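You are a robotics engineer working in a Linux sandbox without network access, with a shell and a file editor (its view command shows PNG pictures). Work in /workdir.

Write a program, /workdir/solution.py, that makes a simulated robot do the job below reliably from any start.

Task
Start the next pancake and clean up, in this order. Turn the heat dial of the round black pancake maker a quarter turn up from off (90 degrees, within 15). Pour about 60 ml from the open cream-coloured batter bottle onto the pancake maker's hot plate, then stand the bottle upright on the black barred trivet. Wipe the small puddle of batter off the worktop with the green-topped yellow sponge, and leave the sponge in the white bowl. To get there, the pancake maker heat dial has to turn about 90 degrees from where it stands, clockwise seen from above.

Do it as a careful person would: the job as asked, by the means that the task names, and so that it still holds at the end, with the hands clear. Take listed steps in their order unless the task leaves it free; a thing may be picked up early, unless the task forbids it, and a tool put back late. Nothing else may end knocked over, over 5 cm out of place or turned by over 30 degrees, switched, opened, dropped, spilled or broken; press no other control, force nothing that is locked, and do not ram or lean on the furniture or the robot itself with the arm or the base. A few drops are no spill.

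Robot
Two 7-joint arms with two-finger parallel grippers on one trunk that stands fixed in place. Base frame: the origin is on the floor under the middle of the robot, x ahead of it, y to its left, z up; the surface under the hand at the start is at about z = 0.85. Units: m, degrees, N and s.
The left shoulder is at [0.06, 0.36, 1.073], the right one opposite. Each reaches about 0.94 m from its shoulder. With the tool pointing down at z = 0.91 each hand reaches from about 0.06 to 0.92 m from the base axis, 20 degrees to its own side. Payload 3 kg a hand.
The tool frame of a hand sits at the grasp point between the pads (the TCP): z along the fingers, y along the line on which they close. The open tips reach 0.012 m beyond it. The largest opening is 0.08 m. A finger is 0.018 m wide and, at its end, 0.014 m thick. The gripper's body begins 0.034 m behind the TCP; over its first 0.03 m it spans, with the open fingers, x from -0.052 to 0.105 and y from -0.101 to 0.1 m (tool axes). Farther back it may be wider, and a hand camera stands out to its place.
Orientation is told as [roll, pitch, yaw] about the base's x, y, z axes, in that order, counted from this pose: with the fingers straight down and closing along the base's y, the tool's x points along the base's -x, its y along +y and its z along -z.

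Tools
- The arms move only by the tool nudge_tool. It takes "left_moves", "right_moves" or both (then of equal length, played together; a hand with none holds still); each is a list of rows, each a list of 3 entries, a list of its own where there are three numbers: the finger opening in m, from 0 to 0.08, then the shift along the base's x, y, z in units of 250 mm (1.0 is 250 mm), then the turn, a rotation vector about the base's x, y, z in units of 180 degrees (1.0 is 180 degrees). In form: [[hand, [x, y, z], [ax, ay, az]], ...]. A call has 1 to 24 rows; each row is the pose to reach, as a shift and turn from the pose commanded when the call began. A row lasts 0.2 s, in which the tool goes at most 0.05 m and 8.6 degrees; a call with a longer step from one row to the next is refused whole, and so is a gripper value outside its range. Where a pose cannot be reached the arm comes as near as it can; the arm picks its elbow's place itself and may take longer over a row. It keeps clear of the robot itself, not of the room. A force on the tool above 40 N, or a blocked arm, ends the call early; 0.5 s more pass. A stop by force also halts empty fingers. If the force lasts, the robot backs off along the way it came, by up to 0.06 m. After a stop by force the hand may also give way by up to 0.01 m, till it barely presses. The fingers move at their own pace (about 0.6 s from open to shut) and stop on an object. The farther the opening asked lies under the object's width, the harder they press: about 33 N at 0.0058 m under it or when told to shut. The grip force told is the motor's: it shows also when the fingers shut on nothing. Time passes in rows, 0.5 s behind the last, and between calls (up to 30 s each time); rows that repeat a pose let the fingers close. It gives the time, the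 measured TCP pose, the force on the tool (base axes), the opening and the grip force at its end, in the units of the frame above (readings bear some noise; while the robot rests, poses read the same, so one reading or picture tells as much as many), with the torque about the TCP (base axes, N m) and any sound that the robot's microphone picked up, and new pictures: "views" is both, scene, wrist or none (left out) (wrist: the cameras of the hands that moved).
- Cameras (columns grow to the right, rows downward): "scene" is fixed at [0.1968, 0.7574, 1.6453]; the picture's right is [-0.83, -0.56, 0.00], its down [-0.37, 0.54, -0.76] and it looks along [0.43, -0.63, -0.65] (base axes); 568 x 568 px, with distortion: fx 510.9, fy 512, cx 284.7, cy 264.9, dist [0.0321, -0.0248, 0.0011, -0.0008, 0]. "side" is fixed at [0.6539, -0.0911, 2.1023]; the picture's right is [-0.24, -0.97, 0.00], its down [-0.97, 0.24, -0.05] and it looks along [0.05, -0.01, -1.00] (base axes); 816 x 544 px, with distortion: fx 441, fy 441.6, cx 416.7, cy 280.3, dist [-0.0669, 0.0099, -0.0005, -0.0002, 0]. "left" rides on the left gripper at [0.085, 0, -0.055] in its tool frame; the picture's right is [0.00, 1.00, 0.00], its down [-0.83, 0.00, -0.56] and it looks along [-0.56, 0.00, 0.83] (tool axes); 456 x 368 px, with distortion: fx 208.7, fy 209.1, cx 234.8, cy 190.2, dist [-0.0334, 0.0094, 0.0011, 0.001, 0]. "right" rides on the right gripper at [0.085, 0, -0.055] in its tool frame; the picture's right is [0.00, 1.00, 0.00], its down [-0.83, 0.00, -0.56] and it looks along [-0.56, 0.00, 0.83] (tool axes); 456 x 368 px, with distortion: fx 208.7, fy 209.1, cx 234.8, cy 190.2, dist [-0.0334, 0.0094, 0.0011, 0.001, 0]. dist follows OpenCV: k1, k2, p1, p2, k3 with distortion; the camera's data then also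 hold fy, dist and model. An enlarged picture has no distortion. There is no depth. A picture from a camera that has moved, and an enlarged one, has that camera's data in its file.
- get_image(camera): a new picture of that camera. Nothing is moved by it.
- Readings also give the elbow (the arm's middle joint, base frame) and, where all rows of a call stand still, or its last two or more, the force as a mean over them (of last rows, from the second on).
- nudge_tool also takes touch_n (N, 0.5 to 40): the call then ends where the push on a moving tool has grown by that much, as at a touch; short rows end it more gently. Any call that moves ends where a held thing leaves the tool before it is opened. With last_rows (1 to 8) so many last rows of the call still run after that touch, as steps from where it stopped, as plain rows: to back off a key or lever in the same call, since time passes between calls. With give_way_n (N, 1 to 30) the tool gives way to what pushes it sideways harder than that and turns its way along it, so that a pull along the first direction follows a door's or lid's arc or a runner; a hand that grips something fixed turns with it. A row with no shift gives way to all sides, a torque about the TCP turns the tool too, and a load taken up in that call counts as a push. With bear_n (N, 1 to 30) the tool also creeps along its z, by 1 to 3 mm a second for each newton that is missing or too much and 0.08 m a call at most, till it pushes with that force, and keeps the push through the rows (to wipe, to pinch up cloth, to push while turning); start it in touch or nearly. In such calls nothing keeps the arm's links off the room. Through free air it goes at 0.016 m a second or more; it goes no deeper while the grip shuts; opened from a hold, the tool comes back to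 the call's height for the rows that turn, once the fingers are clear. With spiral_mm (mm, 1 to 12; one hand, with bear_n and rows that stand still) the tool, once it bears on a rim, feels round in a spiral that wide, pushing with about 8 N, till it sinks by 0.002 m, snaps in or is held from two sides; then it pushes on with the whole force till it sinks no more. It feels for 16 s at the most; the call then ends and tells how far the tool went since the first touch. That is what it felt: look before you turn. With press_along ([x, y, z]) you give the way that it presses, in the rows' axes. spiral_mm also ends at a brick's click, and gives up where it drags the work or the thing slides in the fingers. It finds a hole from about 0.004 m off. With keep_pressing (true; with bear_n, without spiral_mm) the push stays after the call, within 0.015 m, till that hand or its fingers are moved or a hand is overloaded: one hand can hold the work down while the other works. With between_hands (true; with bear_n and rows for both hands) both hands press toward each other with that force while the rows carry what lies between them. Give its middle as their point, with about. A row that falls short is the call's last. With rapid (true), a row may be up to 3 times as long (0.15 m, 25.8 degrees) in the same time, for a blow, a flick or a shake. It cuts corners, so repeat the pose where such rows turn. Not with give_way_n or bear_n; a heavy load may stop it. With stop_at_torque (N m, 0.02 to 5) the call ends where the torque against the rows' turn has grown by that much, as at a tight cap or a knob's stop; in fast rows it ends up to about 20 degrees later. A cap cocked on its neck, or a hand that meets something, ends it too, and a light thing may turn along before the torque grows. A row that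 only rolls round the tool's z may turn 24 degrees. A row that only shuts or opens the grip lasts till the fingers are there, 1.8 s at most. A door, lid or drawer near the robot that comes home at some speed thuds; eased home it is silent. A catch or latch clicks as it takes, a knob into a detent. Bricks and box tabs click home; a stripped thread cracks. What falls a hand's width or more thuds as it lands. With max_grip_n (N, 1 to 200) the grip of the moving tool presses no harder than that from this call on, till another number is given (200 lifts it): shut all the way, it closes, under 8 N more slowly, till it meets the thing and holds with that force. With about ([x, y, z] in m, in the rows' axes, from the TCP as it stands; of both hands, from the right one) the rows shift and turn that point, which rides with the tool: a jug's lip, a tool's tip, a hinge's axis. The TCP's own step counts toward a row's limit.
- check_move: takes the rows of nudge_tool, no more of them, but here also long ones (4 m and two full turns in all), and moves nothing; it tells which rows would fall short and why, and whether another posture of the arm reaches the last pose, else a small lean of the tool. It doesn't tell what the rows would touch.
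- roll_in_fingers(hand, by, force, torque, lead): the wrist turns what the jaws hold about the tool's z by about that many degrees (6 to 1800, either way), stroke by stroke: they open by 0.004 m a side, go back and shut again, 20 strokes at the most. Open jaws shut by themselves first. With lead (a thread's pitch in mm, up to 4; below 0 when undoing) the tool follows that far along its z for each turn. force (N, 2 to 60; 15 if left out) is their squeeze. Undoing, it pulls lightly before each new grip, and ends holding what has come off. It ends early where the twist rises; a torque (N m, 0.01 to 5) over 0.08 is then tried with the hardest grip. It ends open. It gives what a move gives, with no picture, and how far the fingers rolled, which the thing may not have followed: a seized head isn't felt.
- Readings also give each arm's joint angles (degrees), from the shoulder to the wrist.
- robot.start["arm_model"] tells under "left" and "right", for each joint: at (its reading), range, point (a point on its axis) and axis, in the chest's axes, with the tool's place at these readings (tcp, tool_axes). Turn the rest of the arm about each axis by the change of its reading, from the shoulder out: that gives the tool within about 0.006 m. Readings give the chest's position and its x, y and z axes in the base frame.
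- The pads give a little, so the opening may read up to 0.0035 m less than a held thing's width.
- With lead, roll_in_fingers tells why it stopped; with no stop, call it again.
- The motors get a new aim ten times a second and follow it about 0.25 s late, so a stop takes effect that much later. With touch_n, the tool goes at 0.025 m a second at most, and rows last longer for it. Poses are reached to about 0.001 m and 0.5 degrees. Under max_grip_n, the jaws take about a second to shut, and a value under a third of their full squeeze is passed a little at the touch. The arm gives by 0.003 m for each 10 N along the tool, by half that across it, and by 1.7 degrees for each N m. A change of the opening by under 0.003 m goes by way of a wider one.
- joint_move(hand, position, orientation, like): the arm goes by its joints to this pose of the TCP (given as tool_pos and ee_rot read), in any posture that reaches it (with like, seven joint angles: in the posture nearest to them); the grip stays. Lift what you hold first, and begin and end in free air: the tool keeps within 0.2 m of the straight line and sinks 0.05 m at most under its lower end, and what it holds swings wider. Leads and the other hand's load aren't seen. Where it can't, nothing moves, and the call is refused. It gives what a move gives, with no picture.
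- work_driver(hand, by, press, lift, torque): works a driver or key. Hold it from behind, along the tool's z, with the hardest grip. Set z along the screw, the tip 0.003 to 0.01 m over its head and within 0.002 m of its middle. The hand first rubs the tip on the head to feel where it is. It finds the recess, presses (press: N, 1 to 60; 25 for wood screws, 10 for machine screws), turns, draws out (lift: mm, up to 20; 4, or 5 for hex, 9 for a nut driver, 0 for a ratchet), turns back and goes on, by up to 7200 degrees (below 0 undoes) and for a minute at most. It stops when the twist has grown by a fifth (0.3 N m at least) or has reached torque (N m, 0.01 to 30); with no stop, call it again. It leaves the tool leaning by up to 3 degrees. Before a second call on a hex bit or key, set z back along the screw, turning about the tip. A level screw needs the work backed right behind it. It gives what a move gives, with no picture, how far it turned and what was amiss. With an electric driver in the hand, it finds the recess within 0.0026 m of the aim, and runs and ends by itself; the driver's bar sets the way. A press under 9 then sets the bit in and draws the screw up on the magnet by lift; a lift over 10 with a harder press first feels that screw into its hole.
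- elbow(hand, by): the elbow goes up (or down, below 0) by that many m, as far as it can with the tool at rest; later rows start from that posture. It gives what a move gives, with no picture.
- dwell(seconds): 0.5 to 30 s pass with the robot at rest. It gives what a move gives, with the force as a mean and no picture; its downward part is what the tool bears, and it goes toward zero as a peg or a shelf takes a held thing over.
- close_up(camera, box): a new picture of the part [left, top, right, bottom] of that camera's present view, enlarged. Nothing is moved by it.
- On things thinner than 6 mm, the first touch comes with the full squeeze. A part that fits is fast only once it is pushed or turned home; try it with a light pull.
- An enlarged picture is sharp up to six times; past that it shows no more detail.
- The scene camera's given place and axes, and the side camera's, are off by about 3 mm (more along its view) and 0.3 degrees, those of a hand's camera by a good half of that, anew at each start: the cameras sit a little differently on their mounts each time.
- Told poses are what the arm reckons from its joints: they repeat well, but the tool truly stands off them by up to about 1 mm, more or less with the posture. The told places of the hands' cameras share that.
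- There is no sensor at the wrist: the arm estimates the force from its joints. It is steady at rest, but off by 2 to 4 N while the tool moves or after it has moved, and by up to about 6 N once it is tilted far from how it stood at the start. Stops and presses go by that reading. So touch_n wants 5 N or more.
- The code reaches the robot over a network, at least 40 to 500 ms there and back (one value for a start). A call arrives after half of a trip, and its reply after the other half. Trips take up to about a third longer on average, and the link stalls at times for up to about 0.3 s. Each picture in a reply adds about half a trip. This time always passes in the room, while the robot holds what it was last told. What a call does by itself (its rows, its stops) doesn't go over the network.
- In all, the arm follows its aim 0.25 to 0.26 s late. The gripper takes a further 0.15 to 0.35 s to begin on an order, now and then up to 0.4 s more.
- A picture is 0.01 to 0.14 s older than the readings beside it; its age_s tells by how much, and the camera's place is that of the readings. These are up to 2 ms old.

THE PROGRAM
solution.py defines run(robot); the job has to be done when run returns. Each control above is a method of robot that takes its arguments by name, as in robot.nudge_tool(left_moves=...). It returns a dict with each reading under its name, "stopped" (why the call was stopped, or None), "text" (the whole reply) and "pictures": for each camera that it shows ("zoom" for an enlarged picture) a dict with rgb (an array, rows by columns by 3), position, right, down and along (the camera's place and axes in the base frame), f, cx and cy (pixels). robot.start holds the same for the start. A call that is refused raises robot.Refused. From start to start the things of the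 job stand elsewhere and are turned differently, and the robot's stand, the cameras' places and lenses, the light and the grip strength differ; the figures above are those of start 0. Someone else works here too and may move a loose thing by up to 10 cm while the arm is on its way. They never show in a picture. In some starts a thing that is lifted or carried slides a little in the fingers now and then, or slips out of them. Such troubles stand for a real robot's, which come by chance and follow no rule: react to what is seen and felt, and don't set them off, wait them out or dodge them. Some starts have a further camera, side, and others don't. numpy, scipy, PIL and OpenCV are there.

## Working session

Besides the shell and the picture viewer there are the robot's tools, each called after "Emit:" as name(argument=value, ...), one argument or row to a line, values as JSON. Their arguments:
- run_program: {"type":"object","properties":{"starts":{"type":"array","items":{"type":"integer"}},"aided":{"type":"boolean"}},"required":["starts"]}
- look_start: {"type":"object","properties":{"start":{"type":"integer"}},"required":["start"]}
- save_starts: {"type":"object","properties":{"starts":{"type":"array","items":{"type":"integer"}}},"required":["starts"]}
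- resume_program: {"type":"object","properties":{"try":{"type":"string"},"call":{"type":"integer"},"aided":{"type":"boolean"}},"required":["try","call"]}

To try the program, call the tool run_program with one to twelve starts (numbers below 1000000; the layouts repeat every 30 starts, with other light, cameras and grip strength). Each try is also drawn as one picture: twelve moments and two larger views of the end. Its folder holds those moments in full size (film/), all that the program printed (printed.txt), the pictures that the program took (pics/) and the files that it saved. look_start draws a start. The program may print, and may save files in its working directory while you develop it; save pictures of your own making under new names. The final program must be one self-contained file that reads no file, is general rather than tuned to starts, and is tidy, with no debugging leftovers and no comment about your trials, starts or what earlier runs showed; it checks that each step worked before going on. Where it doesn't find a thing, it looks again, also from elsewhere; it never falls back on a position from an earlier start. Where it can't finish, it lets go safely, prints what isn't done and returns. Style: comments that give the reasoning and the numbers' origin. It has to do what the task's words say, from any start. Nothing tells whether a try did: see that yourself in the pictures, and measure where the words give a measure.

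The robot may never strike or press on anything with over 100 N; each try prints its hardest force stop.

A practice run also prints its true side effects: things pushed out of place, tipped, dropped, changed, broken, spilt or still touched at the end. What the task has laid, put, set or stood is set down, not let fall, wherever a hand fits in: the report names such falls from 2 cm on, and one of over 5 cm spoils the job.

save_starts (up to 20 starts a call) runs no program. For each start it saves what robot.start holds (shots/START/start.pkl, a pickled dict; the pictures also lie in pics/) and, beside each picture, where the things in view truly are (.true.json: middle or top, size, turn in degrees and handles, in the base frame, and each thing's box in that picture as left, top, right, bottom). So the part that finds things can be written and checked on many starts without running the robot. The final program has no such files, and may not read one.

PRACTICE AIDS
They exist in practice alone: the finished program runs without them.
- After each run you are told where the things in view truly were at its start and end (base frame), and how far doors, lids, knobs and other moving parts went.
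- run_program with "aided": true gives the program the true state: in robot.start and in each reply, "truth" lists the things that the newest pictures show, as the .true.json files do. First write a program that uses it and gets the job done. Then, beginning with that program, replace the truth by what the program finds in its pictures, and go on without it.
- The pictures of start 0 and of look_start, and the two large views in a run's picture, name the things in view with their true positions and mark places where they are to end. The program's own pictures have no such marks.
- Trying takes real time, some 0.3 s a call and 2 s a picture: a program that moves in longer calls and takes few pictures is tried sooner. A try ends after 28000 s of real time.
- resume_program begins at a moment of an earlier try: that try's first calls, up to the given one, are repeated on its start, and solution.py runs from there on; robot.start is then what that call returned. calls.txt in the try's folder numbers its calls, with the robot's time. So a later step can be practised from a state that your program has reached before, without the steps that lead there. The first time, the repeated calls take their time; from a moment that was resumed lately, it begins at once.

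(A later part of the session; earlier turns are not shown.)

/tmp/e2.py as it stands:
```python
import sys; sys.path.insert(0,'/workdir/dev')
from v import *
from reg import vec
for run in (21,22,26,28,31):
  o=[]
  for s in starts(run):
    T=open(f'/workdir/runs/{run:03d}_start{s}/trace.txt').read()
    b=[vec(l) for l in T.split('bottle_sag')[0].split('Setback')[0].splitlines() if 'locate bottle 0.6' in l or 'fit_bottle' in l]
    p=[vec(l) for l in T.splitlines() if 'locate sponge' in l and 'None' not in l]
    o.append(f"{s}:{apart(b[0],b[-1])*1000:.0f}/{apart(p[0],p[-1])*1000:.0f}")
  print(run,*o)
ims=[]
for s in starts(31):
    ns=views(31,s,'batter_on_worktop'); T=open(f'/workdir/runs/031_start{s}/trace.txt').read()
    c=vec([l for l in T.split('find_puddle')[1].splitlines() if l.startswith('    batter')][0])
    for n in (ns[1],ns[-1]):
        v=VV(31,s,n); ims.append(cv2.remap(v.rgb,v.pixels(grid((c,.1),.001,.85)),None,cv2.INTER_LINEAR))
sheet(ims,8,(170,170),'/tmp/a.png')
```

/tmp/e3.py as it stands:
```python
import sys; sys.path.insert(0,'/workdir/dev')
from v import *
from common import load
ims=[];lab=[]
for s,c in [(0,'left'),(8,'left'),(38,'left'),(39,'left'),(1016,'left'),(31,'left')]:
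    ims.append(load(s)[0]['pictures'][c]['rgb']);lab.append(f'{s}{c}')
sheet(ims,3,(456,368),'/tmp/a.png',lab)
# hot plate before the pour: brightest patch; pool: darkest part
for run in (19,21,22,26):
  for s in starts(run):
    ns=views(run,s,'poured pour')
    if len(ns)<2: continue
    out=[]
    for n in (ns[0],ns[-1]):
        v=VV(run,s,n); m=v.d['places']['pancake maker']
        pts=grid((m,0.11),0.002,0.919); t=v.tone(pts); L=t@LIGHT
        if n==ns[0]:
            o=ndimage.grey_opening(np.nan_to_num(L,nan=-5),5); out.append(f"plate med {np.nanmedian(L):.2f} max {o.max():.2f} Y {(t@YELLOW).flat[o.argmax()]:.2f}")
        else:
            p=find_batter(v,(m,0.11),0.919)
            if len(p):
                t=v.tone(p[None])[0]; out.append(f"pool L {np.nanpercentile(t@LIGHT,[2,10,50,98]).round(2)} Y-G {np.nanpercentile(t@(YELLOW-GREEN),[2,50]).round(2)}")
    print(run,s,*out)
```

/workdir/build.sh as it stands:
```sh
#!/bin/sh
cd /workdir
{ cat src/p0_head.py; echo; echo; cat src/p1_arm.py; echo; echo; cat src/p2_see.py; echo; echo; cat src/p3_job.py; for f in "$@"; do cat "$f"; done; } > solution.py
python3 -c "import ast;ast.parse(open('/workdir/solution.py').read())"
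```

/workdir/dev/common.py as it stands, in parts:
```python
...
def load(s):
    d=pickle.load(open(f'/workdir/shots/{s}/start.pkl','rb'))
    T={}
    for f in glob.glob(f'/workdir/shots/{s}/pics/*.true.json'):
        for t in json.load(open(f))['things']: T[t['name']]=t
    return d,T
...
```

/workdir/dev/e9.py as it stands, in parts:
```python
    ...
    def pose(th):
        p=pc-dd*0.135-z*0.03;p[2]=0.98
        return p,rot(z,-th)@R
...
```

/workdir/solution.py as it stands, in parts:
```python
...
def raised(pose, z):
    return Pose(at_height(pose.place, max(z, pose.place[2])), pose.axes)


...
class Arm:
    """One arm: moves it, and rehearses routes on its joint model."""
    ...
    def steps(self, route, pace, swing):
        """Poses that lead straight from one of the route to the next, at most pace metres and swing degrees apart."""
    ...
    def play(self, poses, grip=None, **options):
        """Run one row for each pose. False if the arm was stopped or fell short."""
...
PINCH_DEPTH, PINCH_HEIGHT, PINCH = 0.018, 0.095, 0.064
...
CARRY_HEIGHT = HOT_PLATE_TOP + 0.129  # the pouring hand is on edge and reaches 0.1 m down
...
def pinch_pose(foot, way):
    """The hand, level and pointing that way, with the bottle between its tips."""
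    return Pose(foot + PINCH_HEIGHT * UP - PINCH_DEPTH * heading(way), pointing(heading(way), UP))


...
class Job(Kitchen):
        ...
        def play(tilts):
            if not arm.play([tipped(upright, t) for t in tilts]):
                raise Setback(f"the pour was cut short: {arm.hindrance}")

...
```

```bash
cd /workdir/dev && cat e2.py e3.py e4.py e5.py | cut -c1-220; ls ../runs/00[3-8]*; for d in ../runs/00[3-8]*; do echo $d; head -c 1200 $d/printed.txt; done
```

```text
def run(robot):
    T=truth(robot.start)
    L=Arm(robot,'left');Rr=Arm(robot,'right')
    d=T['pancake maker heat dial'];ax=unit(d['axis']);pv=np.array(d['pivot'])
    R=frame(ax,azv(253))
    L.go(pv-ax*0.08,R,0.03)
    r=L.go(pv-ax*0.0195,step=0.01,touch_n=6,views='wrist');keep(r,'d0')
    r=L.go(g=0,hold=3,max_grip_n=15,views='wrist');keep(r,'d1')
    r=L.go(R=rot(ax,90)@R,turn=6,views='wrist');keep(r,'d2');print(truth(r)['pancake maker heat dial'])
    L.go(g=0.03,hold=2,max_grip_n=200)
    r=L.go(pv-ax*0.12,views='wrist');keep(r,'d3');print(truth(r)['pancake maker heat dial'])
    L.go([0.52,0.3,1.17])
    b=np.array(T['batter bottle']['centre']);neck=np.r_[b[:2],0.85+0.204]
    az=45;al=60
    z=azv(az)*np.sin(np.radians(al))-UP*np.cos(np.radians(al))
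    R=frame(z,UP)
    L.go(neck+UP*0.1,R,0.08)
    r=L.go(neck,step=0.01,views='both');keep(r,'b0')
    r=L.go(g=0,hold=4,views='wrist');keep(r,'b1');bt(r)
    r=L.go(neck+UP*0.03,step=0.01,hold=3,views='wrist');keep(r,'b2');bt(r)
    r=L.go(neck+UP*0.11,step=0.02,hold=3,views='wrist');bt(r)
    R=rot(UP,45)@R
    r=L.go([0.68,0.29,L.p[2]],R,step=0.02,hold=3,views='both');bt(r);keep(r,'b3')
    for a in range(10,61,10):
        r=L.go(R=rot([-1,0,0],a)@R,turn=3,hold=3,views='both');bt(r);keep(r,f't{a}')
def run(robot):
    T=truth(robot.start)
    L=Arm(robot,'left');Rr=Arm(robot,'right')
    b=np.array(T['batter bottle']['centre']);c=np.r_[b[:2],0.85+0.095]
    az=-25
    z=azv(az)
    R=frame(z,UP)
    L.go([0.5,0.5,1.25])
    A=Rr
    A.go([0.5,-0.15,1.2],rpy(0,0,110))
    A.go(c-z*0.08+UP*0.2,R,0.08)
    r=A.go(c-z*0.08);
    r=A.go(c-z*0.026,step=0.01,views='wrist');keep(r,'b1');bt(r)
    r=A.go(g=0,hold=4,views='both');keep(r,'b2');bt(r)
    r=A.go(A.p+UP*0.015,step=0.005,hold=3,views='both');keep(r,'b3');bt(r)
    for i in range(2):
        robot.dwell(seconds=25)
        r=A.go(hold=1,views='scene');bt(r)
    r=A.go(A.p+UP*0.03,step=0.01,hold=3,views='scene');bt(r)
    for a in range(20,61,20):
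        r=A.go(R=rot(z,-a)@R,turn=3,hold=3,views='both');bt(r);keep(r,f't{a}')
def run(robot):
    T=truth(robot.start)
    L=Arm(robot,'left');Rr=Arm(robot,'right')
    d=T['pancake maker heat dial'];ax=unit(d['axis']);pv=np.array(d['pivot'])
    R=frame(ax,azv(253))
    L.go(pv-ax*0.08,R,0.03)
    r=L.go(pv-ax*0.0195,step=0.01,touch_n=6)
    r=L.go(g=0,hold=3,max_grip_n=15)
    r=L.go(R=rot(ax,90)@R,turn=6)
    L.go(g=0.03,hold=2,max_grip_n=200)
    r=L.go(pv-ax*0.12)
    pc=np.array(T['pancake maker']['centre'])+azv(-17)*0.023;pc[2]=0.916
    cam=pc+[-0.05,0.2,0.3]
    r=L.cam_to(cam,look(cam,pc,azv(-75)),g=0.08,views='wrist');keep(r,'p00')
    b=np.array(T['batter bottle']['centre']);c=np.r_[b[:2],0.85+0.095]
    az=-25
    z=azv(az)
    R=frame(z,UP)
    A=Rr
    A.go([0.5,-0.15,1.2],rpy(0,0,110))
    A.go(c-z*0.08+UP*0.2,R,0.08)
    r=A.go(c-z*0.08);
    r=A.go(c-z*0.023,step=0.01,views='wrist');bt(r)
    r=A.go(g=0,hold=4)
    r=A.go(A.p+UP*0.1,step=0.01)
    az=0;z=azv(az);R=frame(z,UP);dd=azv(az+90)
    def pose(th):
        Rt=rot(z,-th);off=Rt@(z*0.023+UP*0.117+dd*0.02)
        p=pc-dd*0.02-off;p[2]=1.04
        return p,Rt@R
    A.go(*pose(0),step=0.02)
    A.play([(*pose(a),0) for a in np.arange(3,67,3)])
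    for a in range(68,92,1):
        r=A.go(*pose(a),turn=1,hold=6,views='wrist');bt(r);keep(r,f't{a}')
        r=robot.get_image(camera='left');keep(r,f't{a}')
    A.play([(*pose(a),0) for a in np.arange(88,-1,-4)])
    A.go(A.p-dd*0.2,step=0.02)
    for i in range(4):
        r=robot.get_image(camera='left');keep(r,f'e{i}');print(robot.dwell(seconds=10)['right_mean force'])
def run(robot):
    L=Arm(robot,'left');A=Arm(robot,'right');A.g=0
    pc=np.array([0.659,0.295,0.916])+azv(-17)*0.023
    az=0;z=azv(az);R=frame(z,UP);dd=azv(az+90)
    def pose(th):
        Rt=rot(z,-th);off=Rt@(z*0.023+UP*0.117+dd*0.02)
        p=pc-dd*0.02-off;p[2]=1.04
        return p,Rt@R
    A.p,A.R=pose(88)
    for a in (89,90,91,92):
        r=A.go(*pose(a),turn=1)
        for dt in (1,3,10,20):
            r=robot.dwell(seconds=dt);F=r['right_mean force'];e=r['right_ee_rot'];m=rpy(*e)
            r=robot.get_image(camera='left');keep(r,f't{a}_{dt}');print(a,dt,'tilt',np.degrees(np.arccos(m[2,0])).round(2),'area',pool(r['pictures']['left'],pc),F)
    A.play([(*pose(a),0) for a in np.arange(88,-1,-4)])
    A.go(A.p-dd*0.25,step=0.02)
    r=robot.get_image(camera='left');print('area',pool(r['pictures']['left'],pc));keep(r,'e')
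    r=robot.close_up(camera='left',box=[150,110,320,250]);keep(r,'ez')
    cam=pc+[0,0.28,0.085]
    L.cam_to(cam+UP*0.1,look(cam,pc,azv(-90)))
    cam=pc+[0,0.30,0.02]
    r=L.cam_to(cam,look(cam,pc,UP),views='wrist');keep(r,'g')
    r=robot.close_up(camera='left',box=[165,150,305,230]);keep(r,'gz')
    r=robot.close_up(camera='left',box=[165,165,235,215]);keep(r,'gz2')
../runs/003_start0:
calls.txt
film
film.png
pics
printed.txt
solution.py
x_ax_left.pkl
x_axz_zoom.pkl
x_bside_right.pkl
x_bside_scene.pkl
x_bsidez_zoom.pkl
x_btop_right.pkl
x_btopz_zoom.pkl
x_sd_left.pkl
x_sdz_zoom.pkl
x_top_left.pkl
x_topz_zoom.pkl

../runs/004_start0:
calls.txt
film
film.png
pics
printed.txt
solution.py
x_b0_left.pkl
x_b0_scene.pkl
x_b1_left.pkl
x_b2_left.pkl
x_b3_left.pkl
x_b3_scene.pkl
x_d0_left.pkl
x_d1_left.pkl
x_d2_left.pkl
x_d3_left.pkl
x_t10_left.pkl
x_t10_scene.pkl
x_t20_left.pkl
x_t20_scene.pkl
x_t30_left.pkl
x_t30_scene.pkl
x_t40_left.pkl
x_t40_scene.pkl
x_t50_left.pkl
x_t50_scene.pkl
x_t60_left.pkl
x_t60_scene.pkl

../runs/005_start0:
calls.txt
film
film.png
pics
printed.txt
solution.py
x_b0_right.pkl
x_b0_scene.pkl
x_b1_right.pkl
x_b1_scene.pkl
x_b2_right.pkl
x_b2_scene.pkl
x_b3_right.pkl
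x_b3_scene.pkl
x_t15_right.pkl
x_t15_scene.pkl
x_t30_right.pkl
x_t30_scene.pkl
x_t45_right.pkl
x_t45_scene.pkl
x_t60_right.pkl
x_t60_scene.pkl

../runs/005_start4:
calls.txt
film
film.png
pics
printed.txt
solution.py
x_b0_right.pkl
x_b0_scene.pkl
x_b1_right.pkl
x_b1_scene.pkl
x_b2_right.pkl
x_b2_scene.pkl
x_b3_right.pkl
x_b3_scene.pkl
x_t15_right.pkl
x_t15_scene.pkl
x_t30_right.pkl
x_t30_scene.pkl
x_t45_right.pkl
x_t45_scene.pkl
x_t60_right.pkl
x_t60_scene.pkl

../runs/006_start0:
calls.txt
film
film.png
pics
printed.txt
solution.py
x_b1_right.pkl
x_b2_right.pkl
x_b2_scene.pkl
x_b3_right.pkl
x_b3_scene.pkl
x_t20_right.pkl
x_t20_scene.pkl
x_t40_right.pkl
x_t40_scene.pkl
x_t60_right.pkl
x_t60_scene.pkl

../runs/006_start4:
calls.txt
film
film.png
pics
printed.txt
solution.py
x_b1_right.pkl
x_b2_right.pkl
x_b2_scene.pkl
x_b3_right.pkl
x_b3_scene.pkl
x_t20_right.pkl
x_t20_scene.pkl
x_t40_right.pkl
x_t40_scene.pkl
x_t60_right.pkl
x_t60_scene.pkl

../runs/007_start0:
calls.txt
film
film.png
pics
printed.txt
solution.py
x_e0_left.pkl
x_e1_left.pkl
x_e2_left.pkl
x_e3_left.pkl
x_p00_left.pkl
x_t68_left.pkl
x_t68_right.pkl
x_t69_left.pkl
x_t69_right.pkl
x_t70_left.pkl
x_t70_right.pkl
x_t71_left.pkl
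x_t71_right.pkl
x_t72_left.pkl
x_t72_right.pkl
x_t73_left.pkl
x_t73_right.pkl
x_t74_left.pkl
x_t74_right.pkl
x_t75_left.pkl
x_t75_right.pkl
x_t76_left.pkl
x_t76_right.pkl
x_t77_left.pkl
x_t77_right.pkl
x_t78_left.pkl
x_t78_right.pkl
x_t79_left.pkl
x_t79_right.pkl
x_t80_left.pkl
x_t80_right.pkl
x_t81_left.pkl
x_t81_right.pkl
x_t82_left.pkl
x_t82_right.pkl
x_t83_left.pkl
x_t83_right.pkl
x_t84_left.pkl
x_t84_right.pkl
x_t85_left.pkl
x_t85_right.pkl
x_t86_left.pkl
x_t86_right.pkl
x_t87_left.pkl
x_t87_right.pkl
x_t88_left.pkl
x_t88_right.pkl
x_t89_left.pkl
x_t89_right.pkl
x_t90_left.pkl
x_t90_right.pkl
x_t91_left.pkl
x_t91_right.pkl

../runs/008_start0:
calls.txt
film
film.png
pics
printed.txt
solution.py
x_e_left.pkl
x_ez_zoom.pkl
x_g_left.pkl
x_gz2_zoom.pkl
x_gz_zoom.pkl
x_t89_10_left.pkl
x_t89_1_left.pkl
x_t89_20_left.pkl
x_t89_3_left.pkl
x_t90_10_left.pkl
x_t90_1_left.pkl
x_t90_20_left.pkl
x_t90_3_left.pkl
x_t91_10_left.pkl
x_t91_1_left.pkl
x_t91_20_left.pkl
x_t91_3_left.pkl
x_t92_10_left.pkl
x_t92_1_left.pkl
x_t92_20_left.pkl
x_t92_3_left.pkl
../runs/003_start0
[{'name': 'pancake maker heat dial', 'centre': [0.506, 0.342, 0.894], 'handles': [[0.504, 0.342, 0.898]], 'moves': 'turns', 'axis': [0.38, -0.12, -0.92], 'pivot': [0.508, 0.341, 0.888], 'now': 0.0, 'shut_open': [0.0, 180.0]}, {'name': 'batter bottle', 'centre': [0.541, 0.017, 0.956], 'size': [0.084, 0.084, 0.212], 'yaw': -113.0, 'tilt': 0, 'foot_top_z': [0.85, 1.062]}, {'name': 'pancake maker', 'centre': [0.659, 0.295, 0.883], 'size': [0.367, 0.321, 0.066], 'yaw': 163.0, 'tilt': 0, 'foot_top_z': [0.85, 0.916]}, {'name': 'trivet', 'centre': [0.447, -0.428, 0.859], 'size': [0.18, 0.18, 0.018], 'yaw': 113.0, 'tilt': 0, 'foot_top_z': [0.85, 0.868]}, {'name': 'sponge', 'centre': [0.447, -0.233, 0.866], 'corners': [[0.486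, -0.27, 0.853], [0.496, -0.211, 0.867], [0.408, -0.196, 0.879], [0.398, -0.255, 0.867]], 'top_z': 0.882}, {'name': 'cereal bowl', 'centre': [0.909, -0.358, 0.884], 'size': [0.15, 0.148, 0.068], 'yaw': 102.0, 'tilt': 0, 'foot_top_z': [0.85, 0.918]}, {'name': 'pancake', 'centre': [0.756, -0.1, 0.86], 'corners': [[0.774, -0.157, 0.86], [0.81, -0.079, 0.86], [0.733, -0.042, 0.859], [0.696, -0.12, 0.859]], 'top_z': 0.864}, {'name': 'dinner plate', 'centre': [0.755, -0.1, 0.8../runs/004_start0
t=2.9 left at [0.4777 0.351  0.961 ] err 0.6mm 0.3deg open 0.0303 gf 0.1 F [ 0.6 -0.4  2.4] M [0.08 0.12 0.07] q [3.4, -17.6, 0.7, 164.3, 27.1, 11.6, 51.6]
t=6.1 left at [0.5008 0.3434 0.9061] err 0.3mm 0.2deg open 0.0303 gf 0.1 F [0.2 2.  2.2] M [-0.27  0.11 -0.03] q [19.6, -2.3, -9.2, 157.0, 56.3, 3.1, 27.6]
t=9.0 left at [0.5006 0.3435 0.906 ] err 0.2mm 0.2deg open 0.0078 gf 16.9 F [0.9 1.4 2. ] M [-0.08  0.11  0.03] q [19.5, -2.3, -9.2, 157.1, 56.0, 3.1, 27.8]
t=12.9 left at [0.5008 0.3432 0.9061] err 0.3mm 0.1deg open 0.0078 gf 16.3 F [-1.1  0.5  3.9] M [-0.18  0.06 -0.03] q [23.2, -2.4, -13.1, 157.3, 53.7, 3.1, -60.2]
{'name': 'pancake maker heat dial', 'centre': [0.506, 0.342, 0.894], 'handles': [[0.504, 0.342, 0.898]], 'moves': 'turns', 'axis': [0.38, -0.12, -0.92], 'pivot': [0.508, 0.341, 0.888], 'now': 89.9, 'shut_open': [0.0, 180.0]}
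t=15.0 left at [0.5006 0.3435 0.9059] err 0.2mm 0.2deg open 0.0299 gf 0.1 F [-1.6  2.   2.8] M [-0.16  0.09 -0.02] q [23.2, -2.4, -13.1, 157.3, 54.0, 3.0, -60.3]
t=16.4 left at [0.4625 0.3564 0.998 ] err 1.0mm 0.3deg open 0.0299 gf 0.1 F [1.6 0.8 0.5] M [-0.07  0.13 -0.11] q [2.1, -27.3, -1.2, 165.9, 17.6, 19.7, -31.4]
{'name': 'pancake make../runs/005_start0
t=2.3 left at [0.5    0.5003 1.25  ] err 0.3mm 0.2deg open 0.0801 gf 0.0 F [0.2 0.8 0.9] M [-0.11 -0.03 -0.07] q [-4.3, -17.6, -11.2, 110.9, -3.2, 86.4, -14.9]
t=6.4 right at [ 0.4997 -0.15    1.1995] err 0.6mm 0.4deg open 0.0801 gf 0.0 F [ 1.  -1.9  0.3] M [0.24 0.07 0.  ] q [18.5, -13.7, 6.3, 114.7, 1.5, 78.7, -86.0]
t=10.3 right at [ 0.4999 -0.0997  1.1996] err 0.5mm 0.2deg open 0.0801 gf 0.0 F [-1.  -2.5  0.4] M [ 0.26 -0.16  0.03] q [29.2, -9.3, 1.2, 110.2, 0.3, 79.1, -189.8]
t=16.1 right at [ 0.4951 -0.0491  1.0966] err 1.7mm 0.9deg open 0.0801 gf 0.0 F [-1.3 -0.2  2.2] M [-0.06  0.16  0.03] q [114.0, -98.7, -89.5, 141.0, -163.5, 20.9, -112.8]
   EXTRA ['right hand out of reach, approached as far as the arm can: row 1 (row 1: joint 2, 5 at its end (1 is at the shoulder); short by 0.039 m and 1.0 degrees)']
t=17.1 right at [ 0.4952 -0.0493  1.0967] err 151.7mm 1.0deg open 0.0801 gf 0.2 F [-1.2  0.3  2. ] M [-0.07  0.13  0.02] q [113.9, -98.6, -89.5, 141.0, -163.4, 20.9, -112.8]
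   EXTRA ['right hand out of reach, approached as far as the arm can: row 2 (row 2: joint 2, 5 at its end (1 is at the shoulder); short by 0.011 m and 1.0 degrees)']
t=18.5 right at [ 0.4974 -0.0478  1.../runs/005_start4
t=2.3 left at [0.4999 0.5005 1.2502] err 0.5mm 0.2deg open 0.0799 gf 0.1 F [ 0.2 -0.7 -0.6] M [ 0.12 -0.06  0.17] q [-0.8, -17.8, -14.2, 110.8, -4.1, 86.5, -14.1]
t=6.3 right at [ 0.5004 -0.1494  1.1996] err 0.8mm 0.3deg open 0.0799 gf 0.1 F [-0.7 -2.7  1.5] M [ 0.17 -0.06 -0.13] q [20.6, -13.5, 4.6, 114.5, 0.8, 78.8, -85.0]
t=10.3 right at [ 0.5002 -0.1     1.1997] err 0.4mm 0.2deg open 0.0799 gf 0.2 F [ 1.4 -1.2 -0.3] M [-0.09  0.04 -0.26] q [31.1, -9.2, -0.4, 110.1, -0.3, 79.2, -189.3]
t=15.9 right at [ 0.4409 -0.068   1.0976] err 2.8mm 1.1deg open 0.0799 gf 0.1 F [-3.7 -0.2 -3.6] M [ 0.32  0.05 -0.36] q [105.6, -98.8, -90.3, 151.8, -163.8, 23.8, -112.2]
   EXTRA ['right hand out of reach, approached as far as the arm can: row 1 (row 1: joint 2, 5 at its end (1 is at the shoulder); short by 0.03 m and 1.0 degrees)']
t=16.9 right at [ 0.4418 -0.0697  1.0895] err 144.5mm 2.0deg open 0.0799 gf 0.1 F [-3.9  1.2 -2.5] M [ 0.15 -0.01 -0.47] q [105.3, -98.1, -91.2, 151.4, -163.6, 22.7, -112.2]
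   EXTRA ['right hand out of reach, approached as far as the arm can: row 2 (row 2: joint 2, 5 at its end (1 is at the shoulder); short by 0.012 m and 1.0 degrees)']
t=18.4 right at [ 0.4435 -0.0../runs/006_start0
t=2.3 left at [0.5    0.5003 1.25  ] err 0.3mm 0.2deg open 0.0801 gf 0.0 F [0.2 0.8 0.9] M [-0.11 -0.03 -0.07] q [-4.3, -17.6, -11.2, 110.9, -3.2, 86.4, -14.9]
t=6.4 right at [ 0.4997 -0.15    1.1995] err 0.6mm 0.4deg open 0.0801 gf 0.0 F [ 1.  -1.9  0.3] M [0.24 0.07 0.  ] q [18.5, -13.7, 6.3, 114.7, 1.5, 78.7, -86.0]
t=10.1 right at [0.4683 0.0507 1.1453] err 0.4mm 0.1deg open 0.0801 gf 0.1 F [-1.5 -0.4  2. ] M [-0.03  0.11  0.55] q [31.1, 9.5, 37.0, 120.8, -92.7, 95.6, -51.5]
t=12.2 right at [0.4684 0.0513 0.9453] err 0.6mm 0.1deg open 0.0801 gf 0.0 F [-0.1 -0.2  3.4] M [0.02 0.32 0.51] q [36.4, 34.7, 32.7, 118.9, -100.1, 104.9, -32.1]
t=14.2 right at [0.5173 0.0283 0.9448] err 0.4mm 0.1deg open 0.0801 gf 0.0 F [-0.9  0.2  2.8] M [0.04 0.33 0.48] q [33.0, 33.9, 29.5, 118.8, -104.2, 99.9, -33.0]
    bottle [0.541, 0.017, 0.956] tilt 0 [0.85, 1.062] {}
t=16.5 right at [0.517  0.028  0.9448] err 0.5mm 0.0deg open 0.0751 gf 32.8 F [-1.1  0.2  2.4] M [0.06 0.32 0.43] q [33.0, 33.9, 29.6, 118.8, -104.1, 100.0, -32.9]
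    bottle [0.541, 0.017, 0.956] tilt 0 [0.85, 1.062] {}
t=19.0 right at [0.5173 0.0287 0.96  ] err 0.7mm 0.2deg open 0.0751 gf 33.6 F [-1.6  0.2 -2.1] M [0.02 0.33 0.5 ]../runs/006_start4
t=2.3 left at [0.4998 0.5005 1.2495] err 0.7mm 0.2deg open 0.0799 gf 0.1 F [-0.1 -0.5 -1.1] M [ 0.11 -0.04  0.2 ] q [-0.8, -17.8, -14.2, 110.9, -4.1, 86.5, -14.1]
t=6.3 right at [ 0.5    -0.15    1.1993] err 0.7mm 0.4deg open 0.0799 gf 0.1 F [-0.5 -2.5  1.4] M [ 0.15 -0.01 -0.1 ] q [20.6, -13.6, 4.5, 114.6, 0.7, 78.8, -85.4]
t=10.3 right at [0.4138 0.0317 1.1453] err 0.4mm 0.3deg open 0.0799 gf 0.1 F [-6.9  0.  -1.3] M [-0.12 -0.23 -0.1 ] q [29.5, 2.5, 42.8, 128.3, -86.8, 96.5, -49.7]
t=12.3 right at [0.413  0.0317 0.9455] err 0.7mm 0.3deg open 0.0799 gf 0.1 F [-6.7 -1.4  0.3] M [0.15 0.31 0.2 ] q [37.0, 31.4, 36.7, 126.0, -94.7, 108.3, -27.8]
t=14.3 right at [0.4621 0.009  0.945 ] err 0.3mm 0.1deg open 0.0799 gf 0.0 F [-8.2 -0.8  0.5] M [0.08 0.27 0.27] q [31.8, 30.4, 34.9, 126.9, -99.9, 103.9, -28.9]
    bottle [0.486, -0.002, 0.956] tilt 0 [0.85, 1.062] {}
t=16.5 right at [0.462  0.0094 0.945 ] err 0.6mm 0.0deg open 0.0752 gf 25.0 F [-8.2 -0.7 -0.4] M [0.19 0.13 0.15] q [31.8, 30.4, 34.9, 126.9, -99.9, 104.0, -28.9]
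    bottle [0.486, -0.002, 0.956] tilt 0 [0.85, 1.062] {}
t=19.0 right at [0.4626 0.0091 0.9602] err 0.3mm 0.0deg open 0.0752 gf 24.1 F [-8.1  0.3 -5.7] M [0.06 0.06../runs/007_start0
t=2.9 left at [0.4777 0.351  0.961 ] err 0.6mm 0.3deg open 0.0303 gf 0.1 F [ 0.6 -0.4  2.4] M [0.08 0.12 0.07] q [3.4, -17.6, 0.7, 164.3, 27.1, 11.6, 51.6]
t=6.1 left at [0.5008 0.3434 0.9061] err 0.3mm 0.2deg open 0.0303 gf 0.1 F [0.2 2.  2.2] M [-0.27  0.11 -0.03] q [19.6, -2.3, -9.2, 157.0, 56.3, 3.1, 27.6]
t=9.1 left at [0.5007 0.3435 0.906 ] err 0.2mm 0.2deg open 0.0078 gf 15.9 F [1.1 1.7 2. ] M [-0.3   0.2  -0.07] q [19.5, -2.3, -9.2, 157.1, 56.1, 3.1, 27.7]
t=12.9 left at [0.5008 0.3432 0.9061] err 0.3mm 0.2deg open 0.0078 gf 16.0 F [-0.5 -1.2  4.3] M [-0.24  0.04 -0.01] q [23.2, -2.4, -13.2, 157.3, 53.7, 3.1, -60.5]
t=15.5 left at [0.5008 0.3432 0.9061] err 0.3mm 0.2deg open 0.0299 gf 0.1 F [-1.2  2.1  2.3] M [-0.18  0.11 -0.01] q [23.2, -2.4, -13.2, 157.3, 53.7, 3.0, -60.5]
t=17.7 left at [0.464  0.3543 0.9977] err 1.9mm 0.2deg open 0.0299 gf 0.0 F [-1.8  3.3  0.1] M [-0.28 -0.26 -0.16] q [0.2, -26.8, 1.4, 165.4, 20.5, 20.0, -33.6]
t=20.2 left at [0.6534 0.4051 1.1612] err 1.2mm 0.3deg open 0.0796 gf 0.1 F [-0.8  2.3  0.9] M [-0.29 -0.12 -0.01] q [0.7, 6.4, -5.5, 97.1, 0.9, 77.2, -80.2]
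t=24.4 right at [ 0.4996 -0.15    1.1994] err 0.7mm 0.2deg open 0.0801 gf 0.1 F [-0.4 -../runs/008_start0
t=108.6 right at [0.6577 0.151  1.0402] err 0.4mm 0.2deg open 0.0768 gf 33.1 F [-2.  -1.2 -2.6] M [0.   0.29 0.61] q [36.3, 35.6, 15.9, 95.4, -124.2, 64.9, -134.7]
89 1 tilt 89.0 area 0.0 [-2.07, -1.04, -2.77]
89 3 tilt 89.0 area 0.0 [-1.91, -1.06, -2.96]
89 10 tilt 89.0 area 0.0 [-2.12, -1.29, -3.26]
89 20 tilt 89.0 area 0.0 [-1.96, -1.48, -2.87]
t=148.5 right at [0.6574 0.1518 1.0391] err 1.2mm 0.2deg open 0.0768 gf 32.8 F [-2.4 -1.2 -2.9] M [-0.11  0.18  0.6 ] q [36.6, 35.8, 15.7, 95.4, -124.5, 65.3, -135.5]
90 1 tilt 90.1 area 100.94 [-2.3, -1.29, -2.54]
90 3 tilt 90.1 area 191.84 [-2.5, -1.04, -1.57]
90 10 tilt 90.1 area 203.55 [-2.61, -0.64, -1.39]
90 20 tilt 90.1 area 204.78 [-2.38, -0.79, -1.87]
t=188.6 right at [0.6576 0.1518 1.0402] err 0.5mm 0.2deg open 0.0768 gf 32.1 F [-2.1 -0.1 -1.8] M [-0.02  0.21  0.41] q [36.6, 35.7, 15.7, 95.3, -124.1, 64.9, -136.7]
91 1 tilt 91.1 area 203.47 [-1.99, -0.2, -1.5]
91 3 tilt 91.1 area 204.63 [-1.8, -0.27, -1.13]
91 10 tilt 91.0 area 203.41 [-1.92, 0.11, -1.21]
91 20 tilt 91.0 area 204.6 [-2.22, 0.37, -1.1]
t=228.6 right at [0.6572 0.1521 1.0396] err 0.9mm 0.2deg open 0.0767 gf 32.3 F [-2.4  0.3 -0.9] M [0.04 0.23 0.41] q [36.8, 35.8,
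```

```bash
cd /workdir/runs/004_start0 && sed -n 9,60p printed.txt | sed 's/ q \[.*//' | cut -c1-170; python3 - <<'EOF'
import pickle,cv2,numpy as np
def L(f):
    p=pickle.load(open(f,'rb')); return p['rgb'] if 'rgb' in p else p
ims=[L(f) for f in ['../003_start0/x_bsidez_zoom.pkl','x_b1_left.pkl','x_t60_left.pkl']]
ims=[cv2.resize(i,(560,452)) for i in ims]
cv2.imwrite('/tmp/neck.png',np.hstack(ims)[...,::-1])
EOF
```

```text
t=18.3 left at [0.52   0.3002 1.1704] err 0.4mm 0.3deg open 0.0299 gf 0.0 F [1.  2.2 0.9] M [-0.2   0.16 -0.06]
t=23.2 left at [0.5409 0.0167 1.1536] err 0.5mm 0.3deg open 0.0796 gf 0.1 F [0.  1.8 3.2] M [-0.29  0.14 -0.25]
t=26.2 left at [0.5415 0.0172 1.0532] err 1.0mm 0.3deg open 0.0796 gf 0.1 F [-0.2  0.9  3.7] M [-0.33  0.14 -0.05]
t=29.5 left at [0.5412 0.0175 1.0554] err 1.5mm 0.3deg open 0.0403 gf 32.6 F [-0.1  2.2  8.4] M [-0.31  0.11 -0.07]
    bottle [0.54, 0.017, 0.956] tilt 0 [0.85, 1.062] {}
t=31.9 left at [0.541  0.0172 1.0834] err 0.6mm 0.1deg open 0.0403 gf 33.2 F [ 0.5  2.7 -1.3] M [-0.25  0.12 -0.18]
    bottle [0.54, 0.016, 0.984] tilt 0 [0.878, 1.09] {}
t=34.5 left at [0.5416 0.017  1.1639] err 0.6mm 0.1deg open 0.0403 gf 32.1 F [ 0.4  1.6 -1.3] M [-0.24  0.13 -0.19]
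    bottle [0.54, 0.016, 1.065] tilt 0 [0.958, 1.171] {}
t=39.4 left at [0.6804 0.2902 1.1634] err 0.7mm 0.3deg open 0.0389 gf 31.4 F [ 0.4  0.5 -2. ] M [-0.11 -0.09 -0.1 ]
    bottle [0.681, 0.288, 1.055] tilt 1 [0.949, 1.162] {}
t=42.0 left at [0.6805 0.29   1.1636] err 0.6mm 0.3deg open 0.0389 gf 31.9 F [ 0.5  1.1 -3.9] M [ 0.04 -0.04 -0.12]
    bottle [0.681, 0.275, 1.056] tilt 7 [0.945, 1.168] {}
t=44.4 left at [0.6804 0.2903 1.1639] err 0.5mm 0.1deg open 0.0389 gf 31.2 F [-0.3  1.5 -2.3] M [-0.13 -0.18 -0.21]
    bottle [0.681, 0.278, 1.056] tilt 4 [0.947, 1.166] {}
t=46.9 left at [0.6806 0.2904 1.1638] err 0.7mm 0.2deg open 0.0389 gf 31.1 F [-0.9  1.6 -1.5] M [-0.15 -0.14 -0.09]
    bottle [0.681, 0.275, 1.057] tilt 5 [0.947, 1.166] {}
t=49.4 left at [0.68   0.2901 1.1641] err 0.1mm 0.1deg open 0.0389 gf 31.5 F [ 0.6  2.3 -2.3] M [-0.18  0.1  -0.05]
    bottle [0.68, 0.269, 1.058] tilt 7 [0.947, 1.169] {}
t=51.9 left at [0.6801 0.2901 1.1635] err 0.5mm 0.2deg open 0.0389 gf 31.3 F [-0.9  2.  -2.3] M [-0.22  0.01 -0.02]
    bottle [0.68, 0.268, 1.058] tilt 6 [0.947, 1.169] {}
t=54.4 left at [0.6805 0.2903 1.1638] err 0.6mm 0.1deg open 0.0389 gf 30.7 F [-0.8  0.2 -2.7] M [ 0.05 -0.02 -0.16]
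    bottle [0.681, 0.268, 1.059] tilt 5 [0.949, 1.169] {}
```

View /tmp/neck.png

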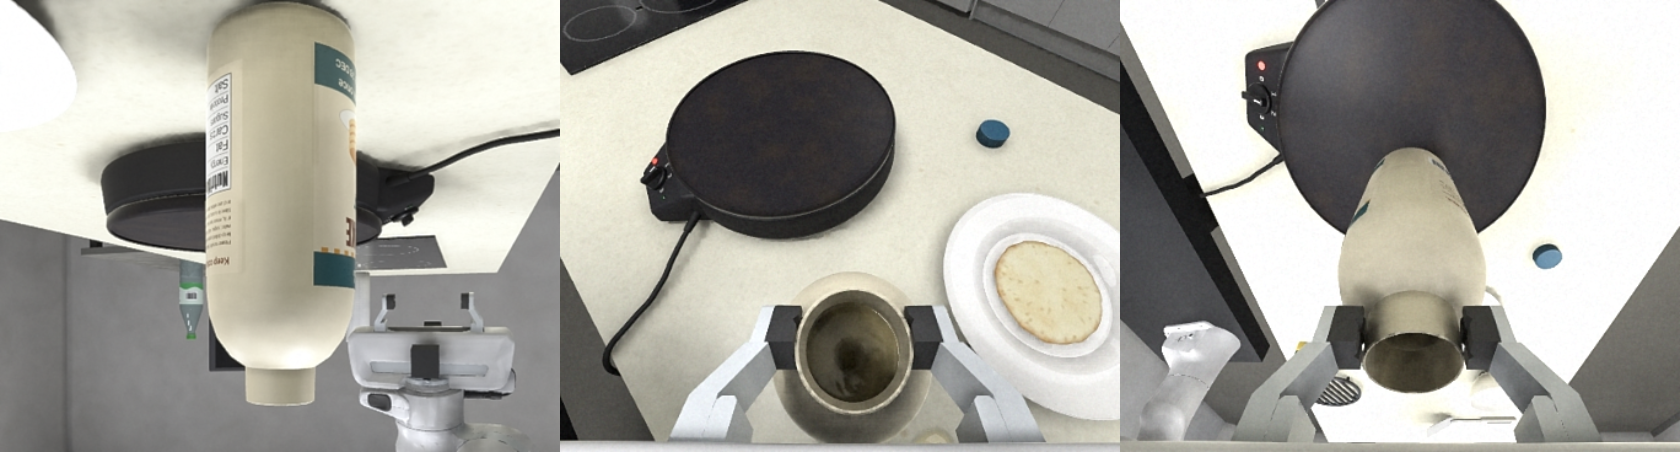

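```bash
cd /workdir && cp solution.py dev/final_032.py && cat > dev/x6.py <<'EOF'


def run(robot):
    arm = Arm(robot, "right")
    arm.grip = PINCH
    print("start", arm.pose.place.round(3), arm.opening, robot.start["right_gripper_force"])
    if arm.pose.place[0] < 0.55:
        goal = raised(pinch_pose(np.array([0.731, 0.288 - 0.135, 0.85]), 0), CARRY_HEIGHT)
    else:
        goal = raised(pinch_pose(np.array([0.53, -0.402, 0.85]), -10), CARRY_HEIGHT)
    poses = arm.steps([goal], 0.025, 5)
    for i in range(0, len(poses), 2):
        ok = arm.play(poses[i:i + 2])
        print(i + 2, round(arm.time, 1), arm.pose.place.round(3), arm.opening, arm.force.round(1), "" if ok else arm.hindrance[:60])
        if not ok:
            break
EOF
./build.sh dev/x6.py; grep -n "left the" -B6 -A2 runs/026_start55/trace.txt | cut -c1-200 | head -40
```

```text
106-  travel pour/r [None, 0.93, 0.0, 0.01, 5.0, 5.0] q[  28.   50.   22.   72. -130.   58.  -55.] [0.7602 0.1555 1.0449]
107->> Setback: the bottle has slid toward the finger tips.
108-      t104.1 l [0.6985 0.3329 1.2588] F[ 0.  -0.9  0.4] o0.0799  
109-      t107.4 l [0.4504 0.5999 1.2498] F[-1.  -0.4 -0.6] o0.0799  
110-  travel park/l [None, 0.93, 0.0, 0.033, 1.0, 1.0] q[ 20. -25. -40. 111. -16.  89. -17.] [0.4504 0.5999 1.2498]
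111-      t108.2 l [0.4501 0.6001 1.2499] F[-0.8  0.3  0.3] o0.0799  
112:      t110.7 r [0.6715 0.0812 1.0487] F[-0.1 -1.8 -1.8] o0.0640 stopped in row 8 (right hand): the held thing left the tool; the commanded pose is now the measured one ['heard: thud', 'stopped in 
113:  travel carry_bottle_over/r FAILED the right arm did not get through: stopped in row 8 (right hand): the held thing left the tool; the commanded pose is now the measured one q[  24.   30.   23.  
114-      t114.4 l [0.6992 0.3352 1.2584] F[ 0.1 -0.4 -0.1] o0.0799  
115-  travel watch/l [None, 0.93, 14.0, 0.016, 34.0, 80.0] q[ 24.  25. -32.  59.  11. 102. -34.] [0.6992 0.3352 1.2584]
```

Emit:
resume_program(
  try="033_start460117",
  call=73,
)

```text
start 460117: the program ran to its end; ended at 106 s after 7 calls; force stops 0; side effects: batter tipped; spilled 72 ml or g; batter was dropped, not set down; sponge was laid on the spill, not wiped over it; something was spilt; picture: runs/034_start460117/film.png
truly, at the start (base frame, m): pancake maker heat dial middle [0.556, 0.341, 0.894], turned to 0.0 degrees (shut 0.0, open 180.0); batter bottle middle [0.441, 0.002, 0.956], turned -36.0 degrees; pancake maker middle [0.709, 0.295, 0.883], turned 163.0 degrees; trivet middle [0.513, -0.412, 0.859], turned -131.0 degrees; sponge middle [0.497, -0.219, 0.866]; cereal bowl middle [0.896, -0.342, 0.884], turned 100.0 degrees
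truly, at the end (base frame, m): pancake maker heat dial middle [0.557, 0.343, 0.894], turned to 90.0 degrees (shut 0.0, open 180.0); batter bottle middle [0.752, 0.056, 0.891], turned 107.0 degrees; pancake maker middle [0.711, 0.299, 0.883], turned 164.0 degrees; trivet middle [0.513, -0.412, 0.859], turned -131.0 degrees; sponge middle [0.497, -0.219, 0.866]; cereal bowl middle [0.896, -0.342, 0.884], turned 100.0 degrees; pancake middle [0.806, -0.1, 0.86]; dinner plate middle [0.805, -0.1, 0.861], turned 180.0 degrees; bottle cap middle [0.98, 0.08, 0.859], turned 180.0 degrees
truly, parts that move: pancake maker heat dial turns from 0 (shut) to 180 (open) degrees: 0 at the start, 0 to 90 on the way, 90 at the end
start [0.452 0.002 1.045] 0.0798 40.2
2 100.2 [0.492 0.025 1.044] 0.0798 [ 0.1 -2.3 -6.5] 
4 101.1 [0.532 0.049 1.045] 0.0798 [-0.2 -1.7 -4.8] 
6 102.1 [0.572 0.071 1.045] 0.0798 [ 0.4 -0.8 -6.5] 
8 103.1 [0.613 0.095 1.045] 0.0798 [ 1.1 -3.3 -5.5] 
10 104.1 [0.654 0.116 1.045] 0.079 [-2.2 -9.2 -4.7] 
12 105.0 [0.693 0.135 1.046] 0.078 [ -5.7 -19.1  -0.6] 
14 106.2 [0.714 0.153 1.047] 0.0645 [ 2.3 -2.6 -1. ] stopped in row 1 (right hand): the held thing left the tool;
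```

Emit:
resume_program(
  try="032_start700016",
  call=83,
)

```text
start 700016: the program ran to its end; ended at 165 s after 11 calls; force stops 0; side effects: batter is still touched; sponge was laid on the spill, not wiped over it; picture: runs/035_start700016/film.png
truly, at the start (base frame, m): pancake maker heat dial middle [0.556, 0.292, 0.894], turned to 0.0 degrees (shut 0.0, open 180.0); batter bottle middle [0.461, -0.073, 0.956], turned -116.0 degrees; pancake maker middle [0.709, 0.245, 0.883], turned 163.0 degrees; trivet middle [0.53, -0.402, 0.859], turned -89.0 degrees; sponge middle [0.452, -0.259, 0.866]; cereal bowl middle [0.716, -0.523, 0.884], turned 97.0 degrees
truly, at the end (base frame, m): pancake maker heat dial middle [0.556, 0.292, 0.894], turned to 88.9 degrees (shut 0.0, open 180.0); batter bottle middle [0.543, -0.37, 1.057], turned -71.0 degrees; pancake maker middle [0.709, 0.245, 0.883], turned 163.0 degrees; trivet middle [0.53, -0.402, 0.859], turned -89.0 degrees; sponge middle [0.452, -0.259, 0.866]; cereal bowl middle [0.716, -0.523, 0.884], turned 97.0 degrees; pancake middle [0.806, -0.15, 0.86]; dinner plate middle [0.805, -0.15, 0.861], turned 180.0 degrees
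truly, parts that move: pancake maker heat dial turns from 0 (shut) to 180 (open) degrees: 0 at the start, 0 to 89.1 on the way, 88.9 at the end
start [0.711 0.103 1.045] 0.0796 19.2
2 150.7 [0.692 0.058 1.045] 0.0796 [-3.2 -3.6 -8.9] 
4 152.1 [0.674 0.012 1.045] 0.0796 [-3.4 -3.4 -5.4] 
6 153.3 [ 0.656 -0.034  1.045] 0.0796 [-3.5 -0.7 -5.3] 
8 154.7 [ 0.638 -0.079  1.045] 0.0796 [-3.6 -2.3 -6.7] 
10 156.1 [ 0.62  -0.125  1.046] 0.0796 [-2.9 -4.7 -7.2] 
12 158.1 [ 0.602 -0.171  1.045] 0.0796 [-2.2 -3.7 -6.5] 
14 159.4 [ 0.584 -0.217  1.046] 0.0796 [-4.3 -2.8 -7.5] 
16 160.7 [ 0.566 -0.262  1.046] 0.0796 [-3.1 -1.8 -7.7] 
18 161.9 [ 0.548 -0.308  1.046] 0.0796 [-3.5 -1.7 -6.1] 
20 163.2 [ 0.53  -0.353  1.045] 0.0796 [-4.1 -1.9 -7.1] 
22 164.4 [ 0.524 -0.368  1.045] 0.0796 [-2.9 -2.  -5. ] out of reach
```

```bash
cd /workdir && cp dev/final_032.py solution.py && ls runs/034_start460117/film && python3 - <<'EOF'
from PIL import Image
import glob
fs=['runs/033_start460117/pics/085_right.png','runs/032_start700016/pics/078_right.png','runs/032_start700016/pics/099_right.png','runs/033_start460117/pics/089_left.png']
f2=sorted(glob.glob('runs/034_start460117/film/*'))[-8:]
o=Image.new('RGB',(456*4,368+456*2))
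for i,f in enumerate(fs): o.paste(Image.open(f).convert('RGB').resize((456,368)),(456*i,0))
for i,f in enumerate(f2):
    im=Image.open(f).convert('RGB'); w,h=im.size
    o.paste(im.crop((int(w*.1),int(h*.1),int(w*.7),int(h*.7))).resize((456,456)),(456*(i%4),368+456*(i//4)))
o.save('/tmp/a.png')
EOF
```

```text
00_0s.png
01_10s.png
02_23s.png
03_28s.png
04_40s.png
05_51s.png
06_62s.png
07_72s.png
08_83s.png
09_89s.png
10_100s.png
11_106s.png
```

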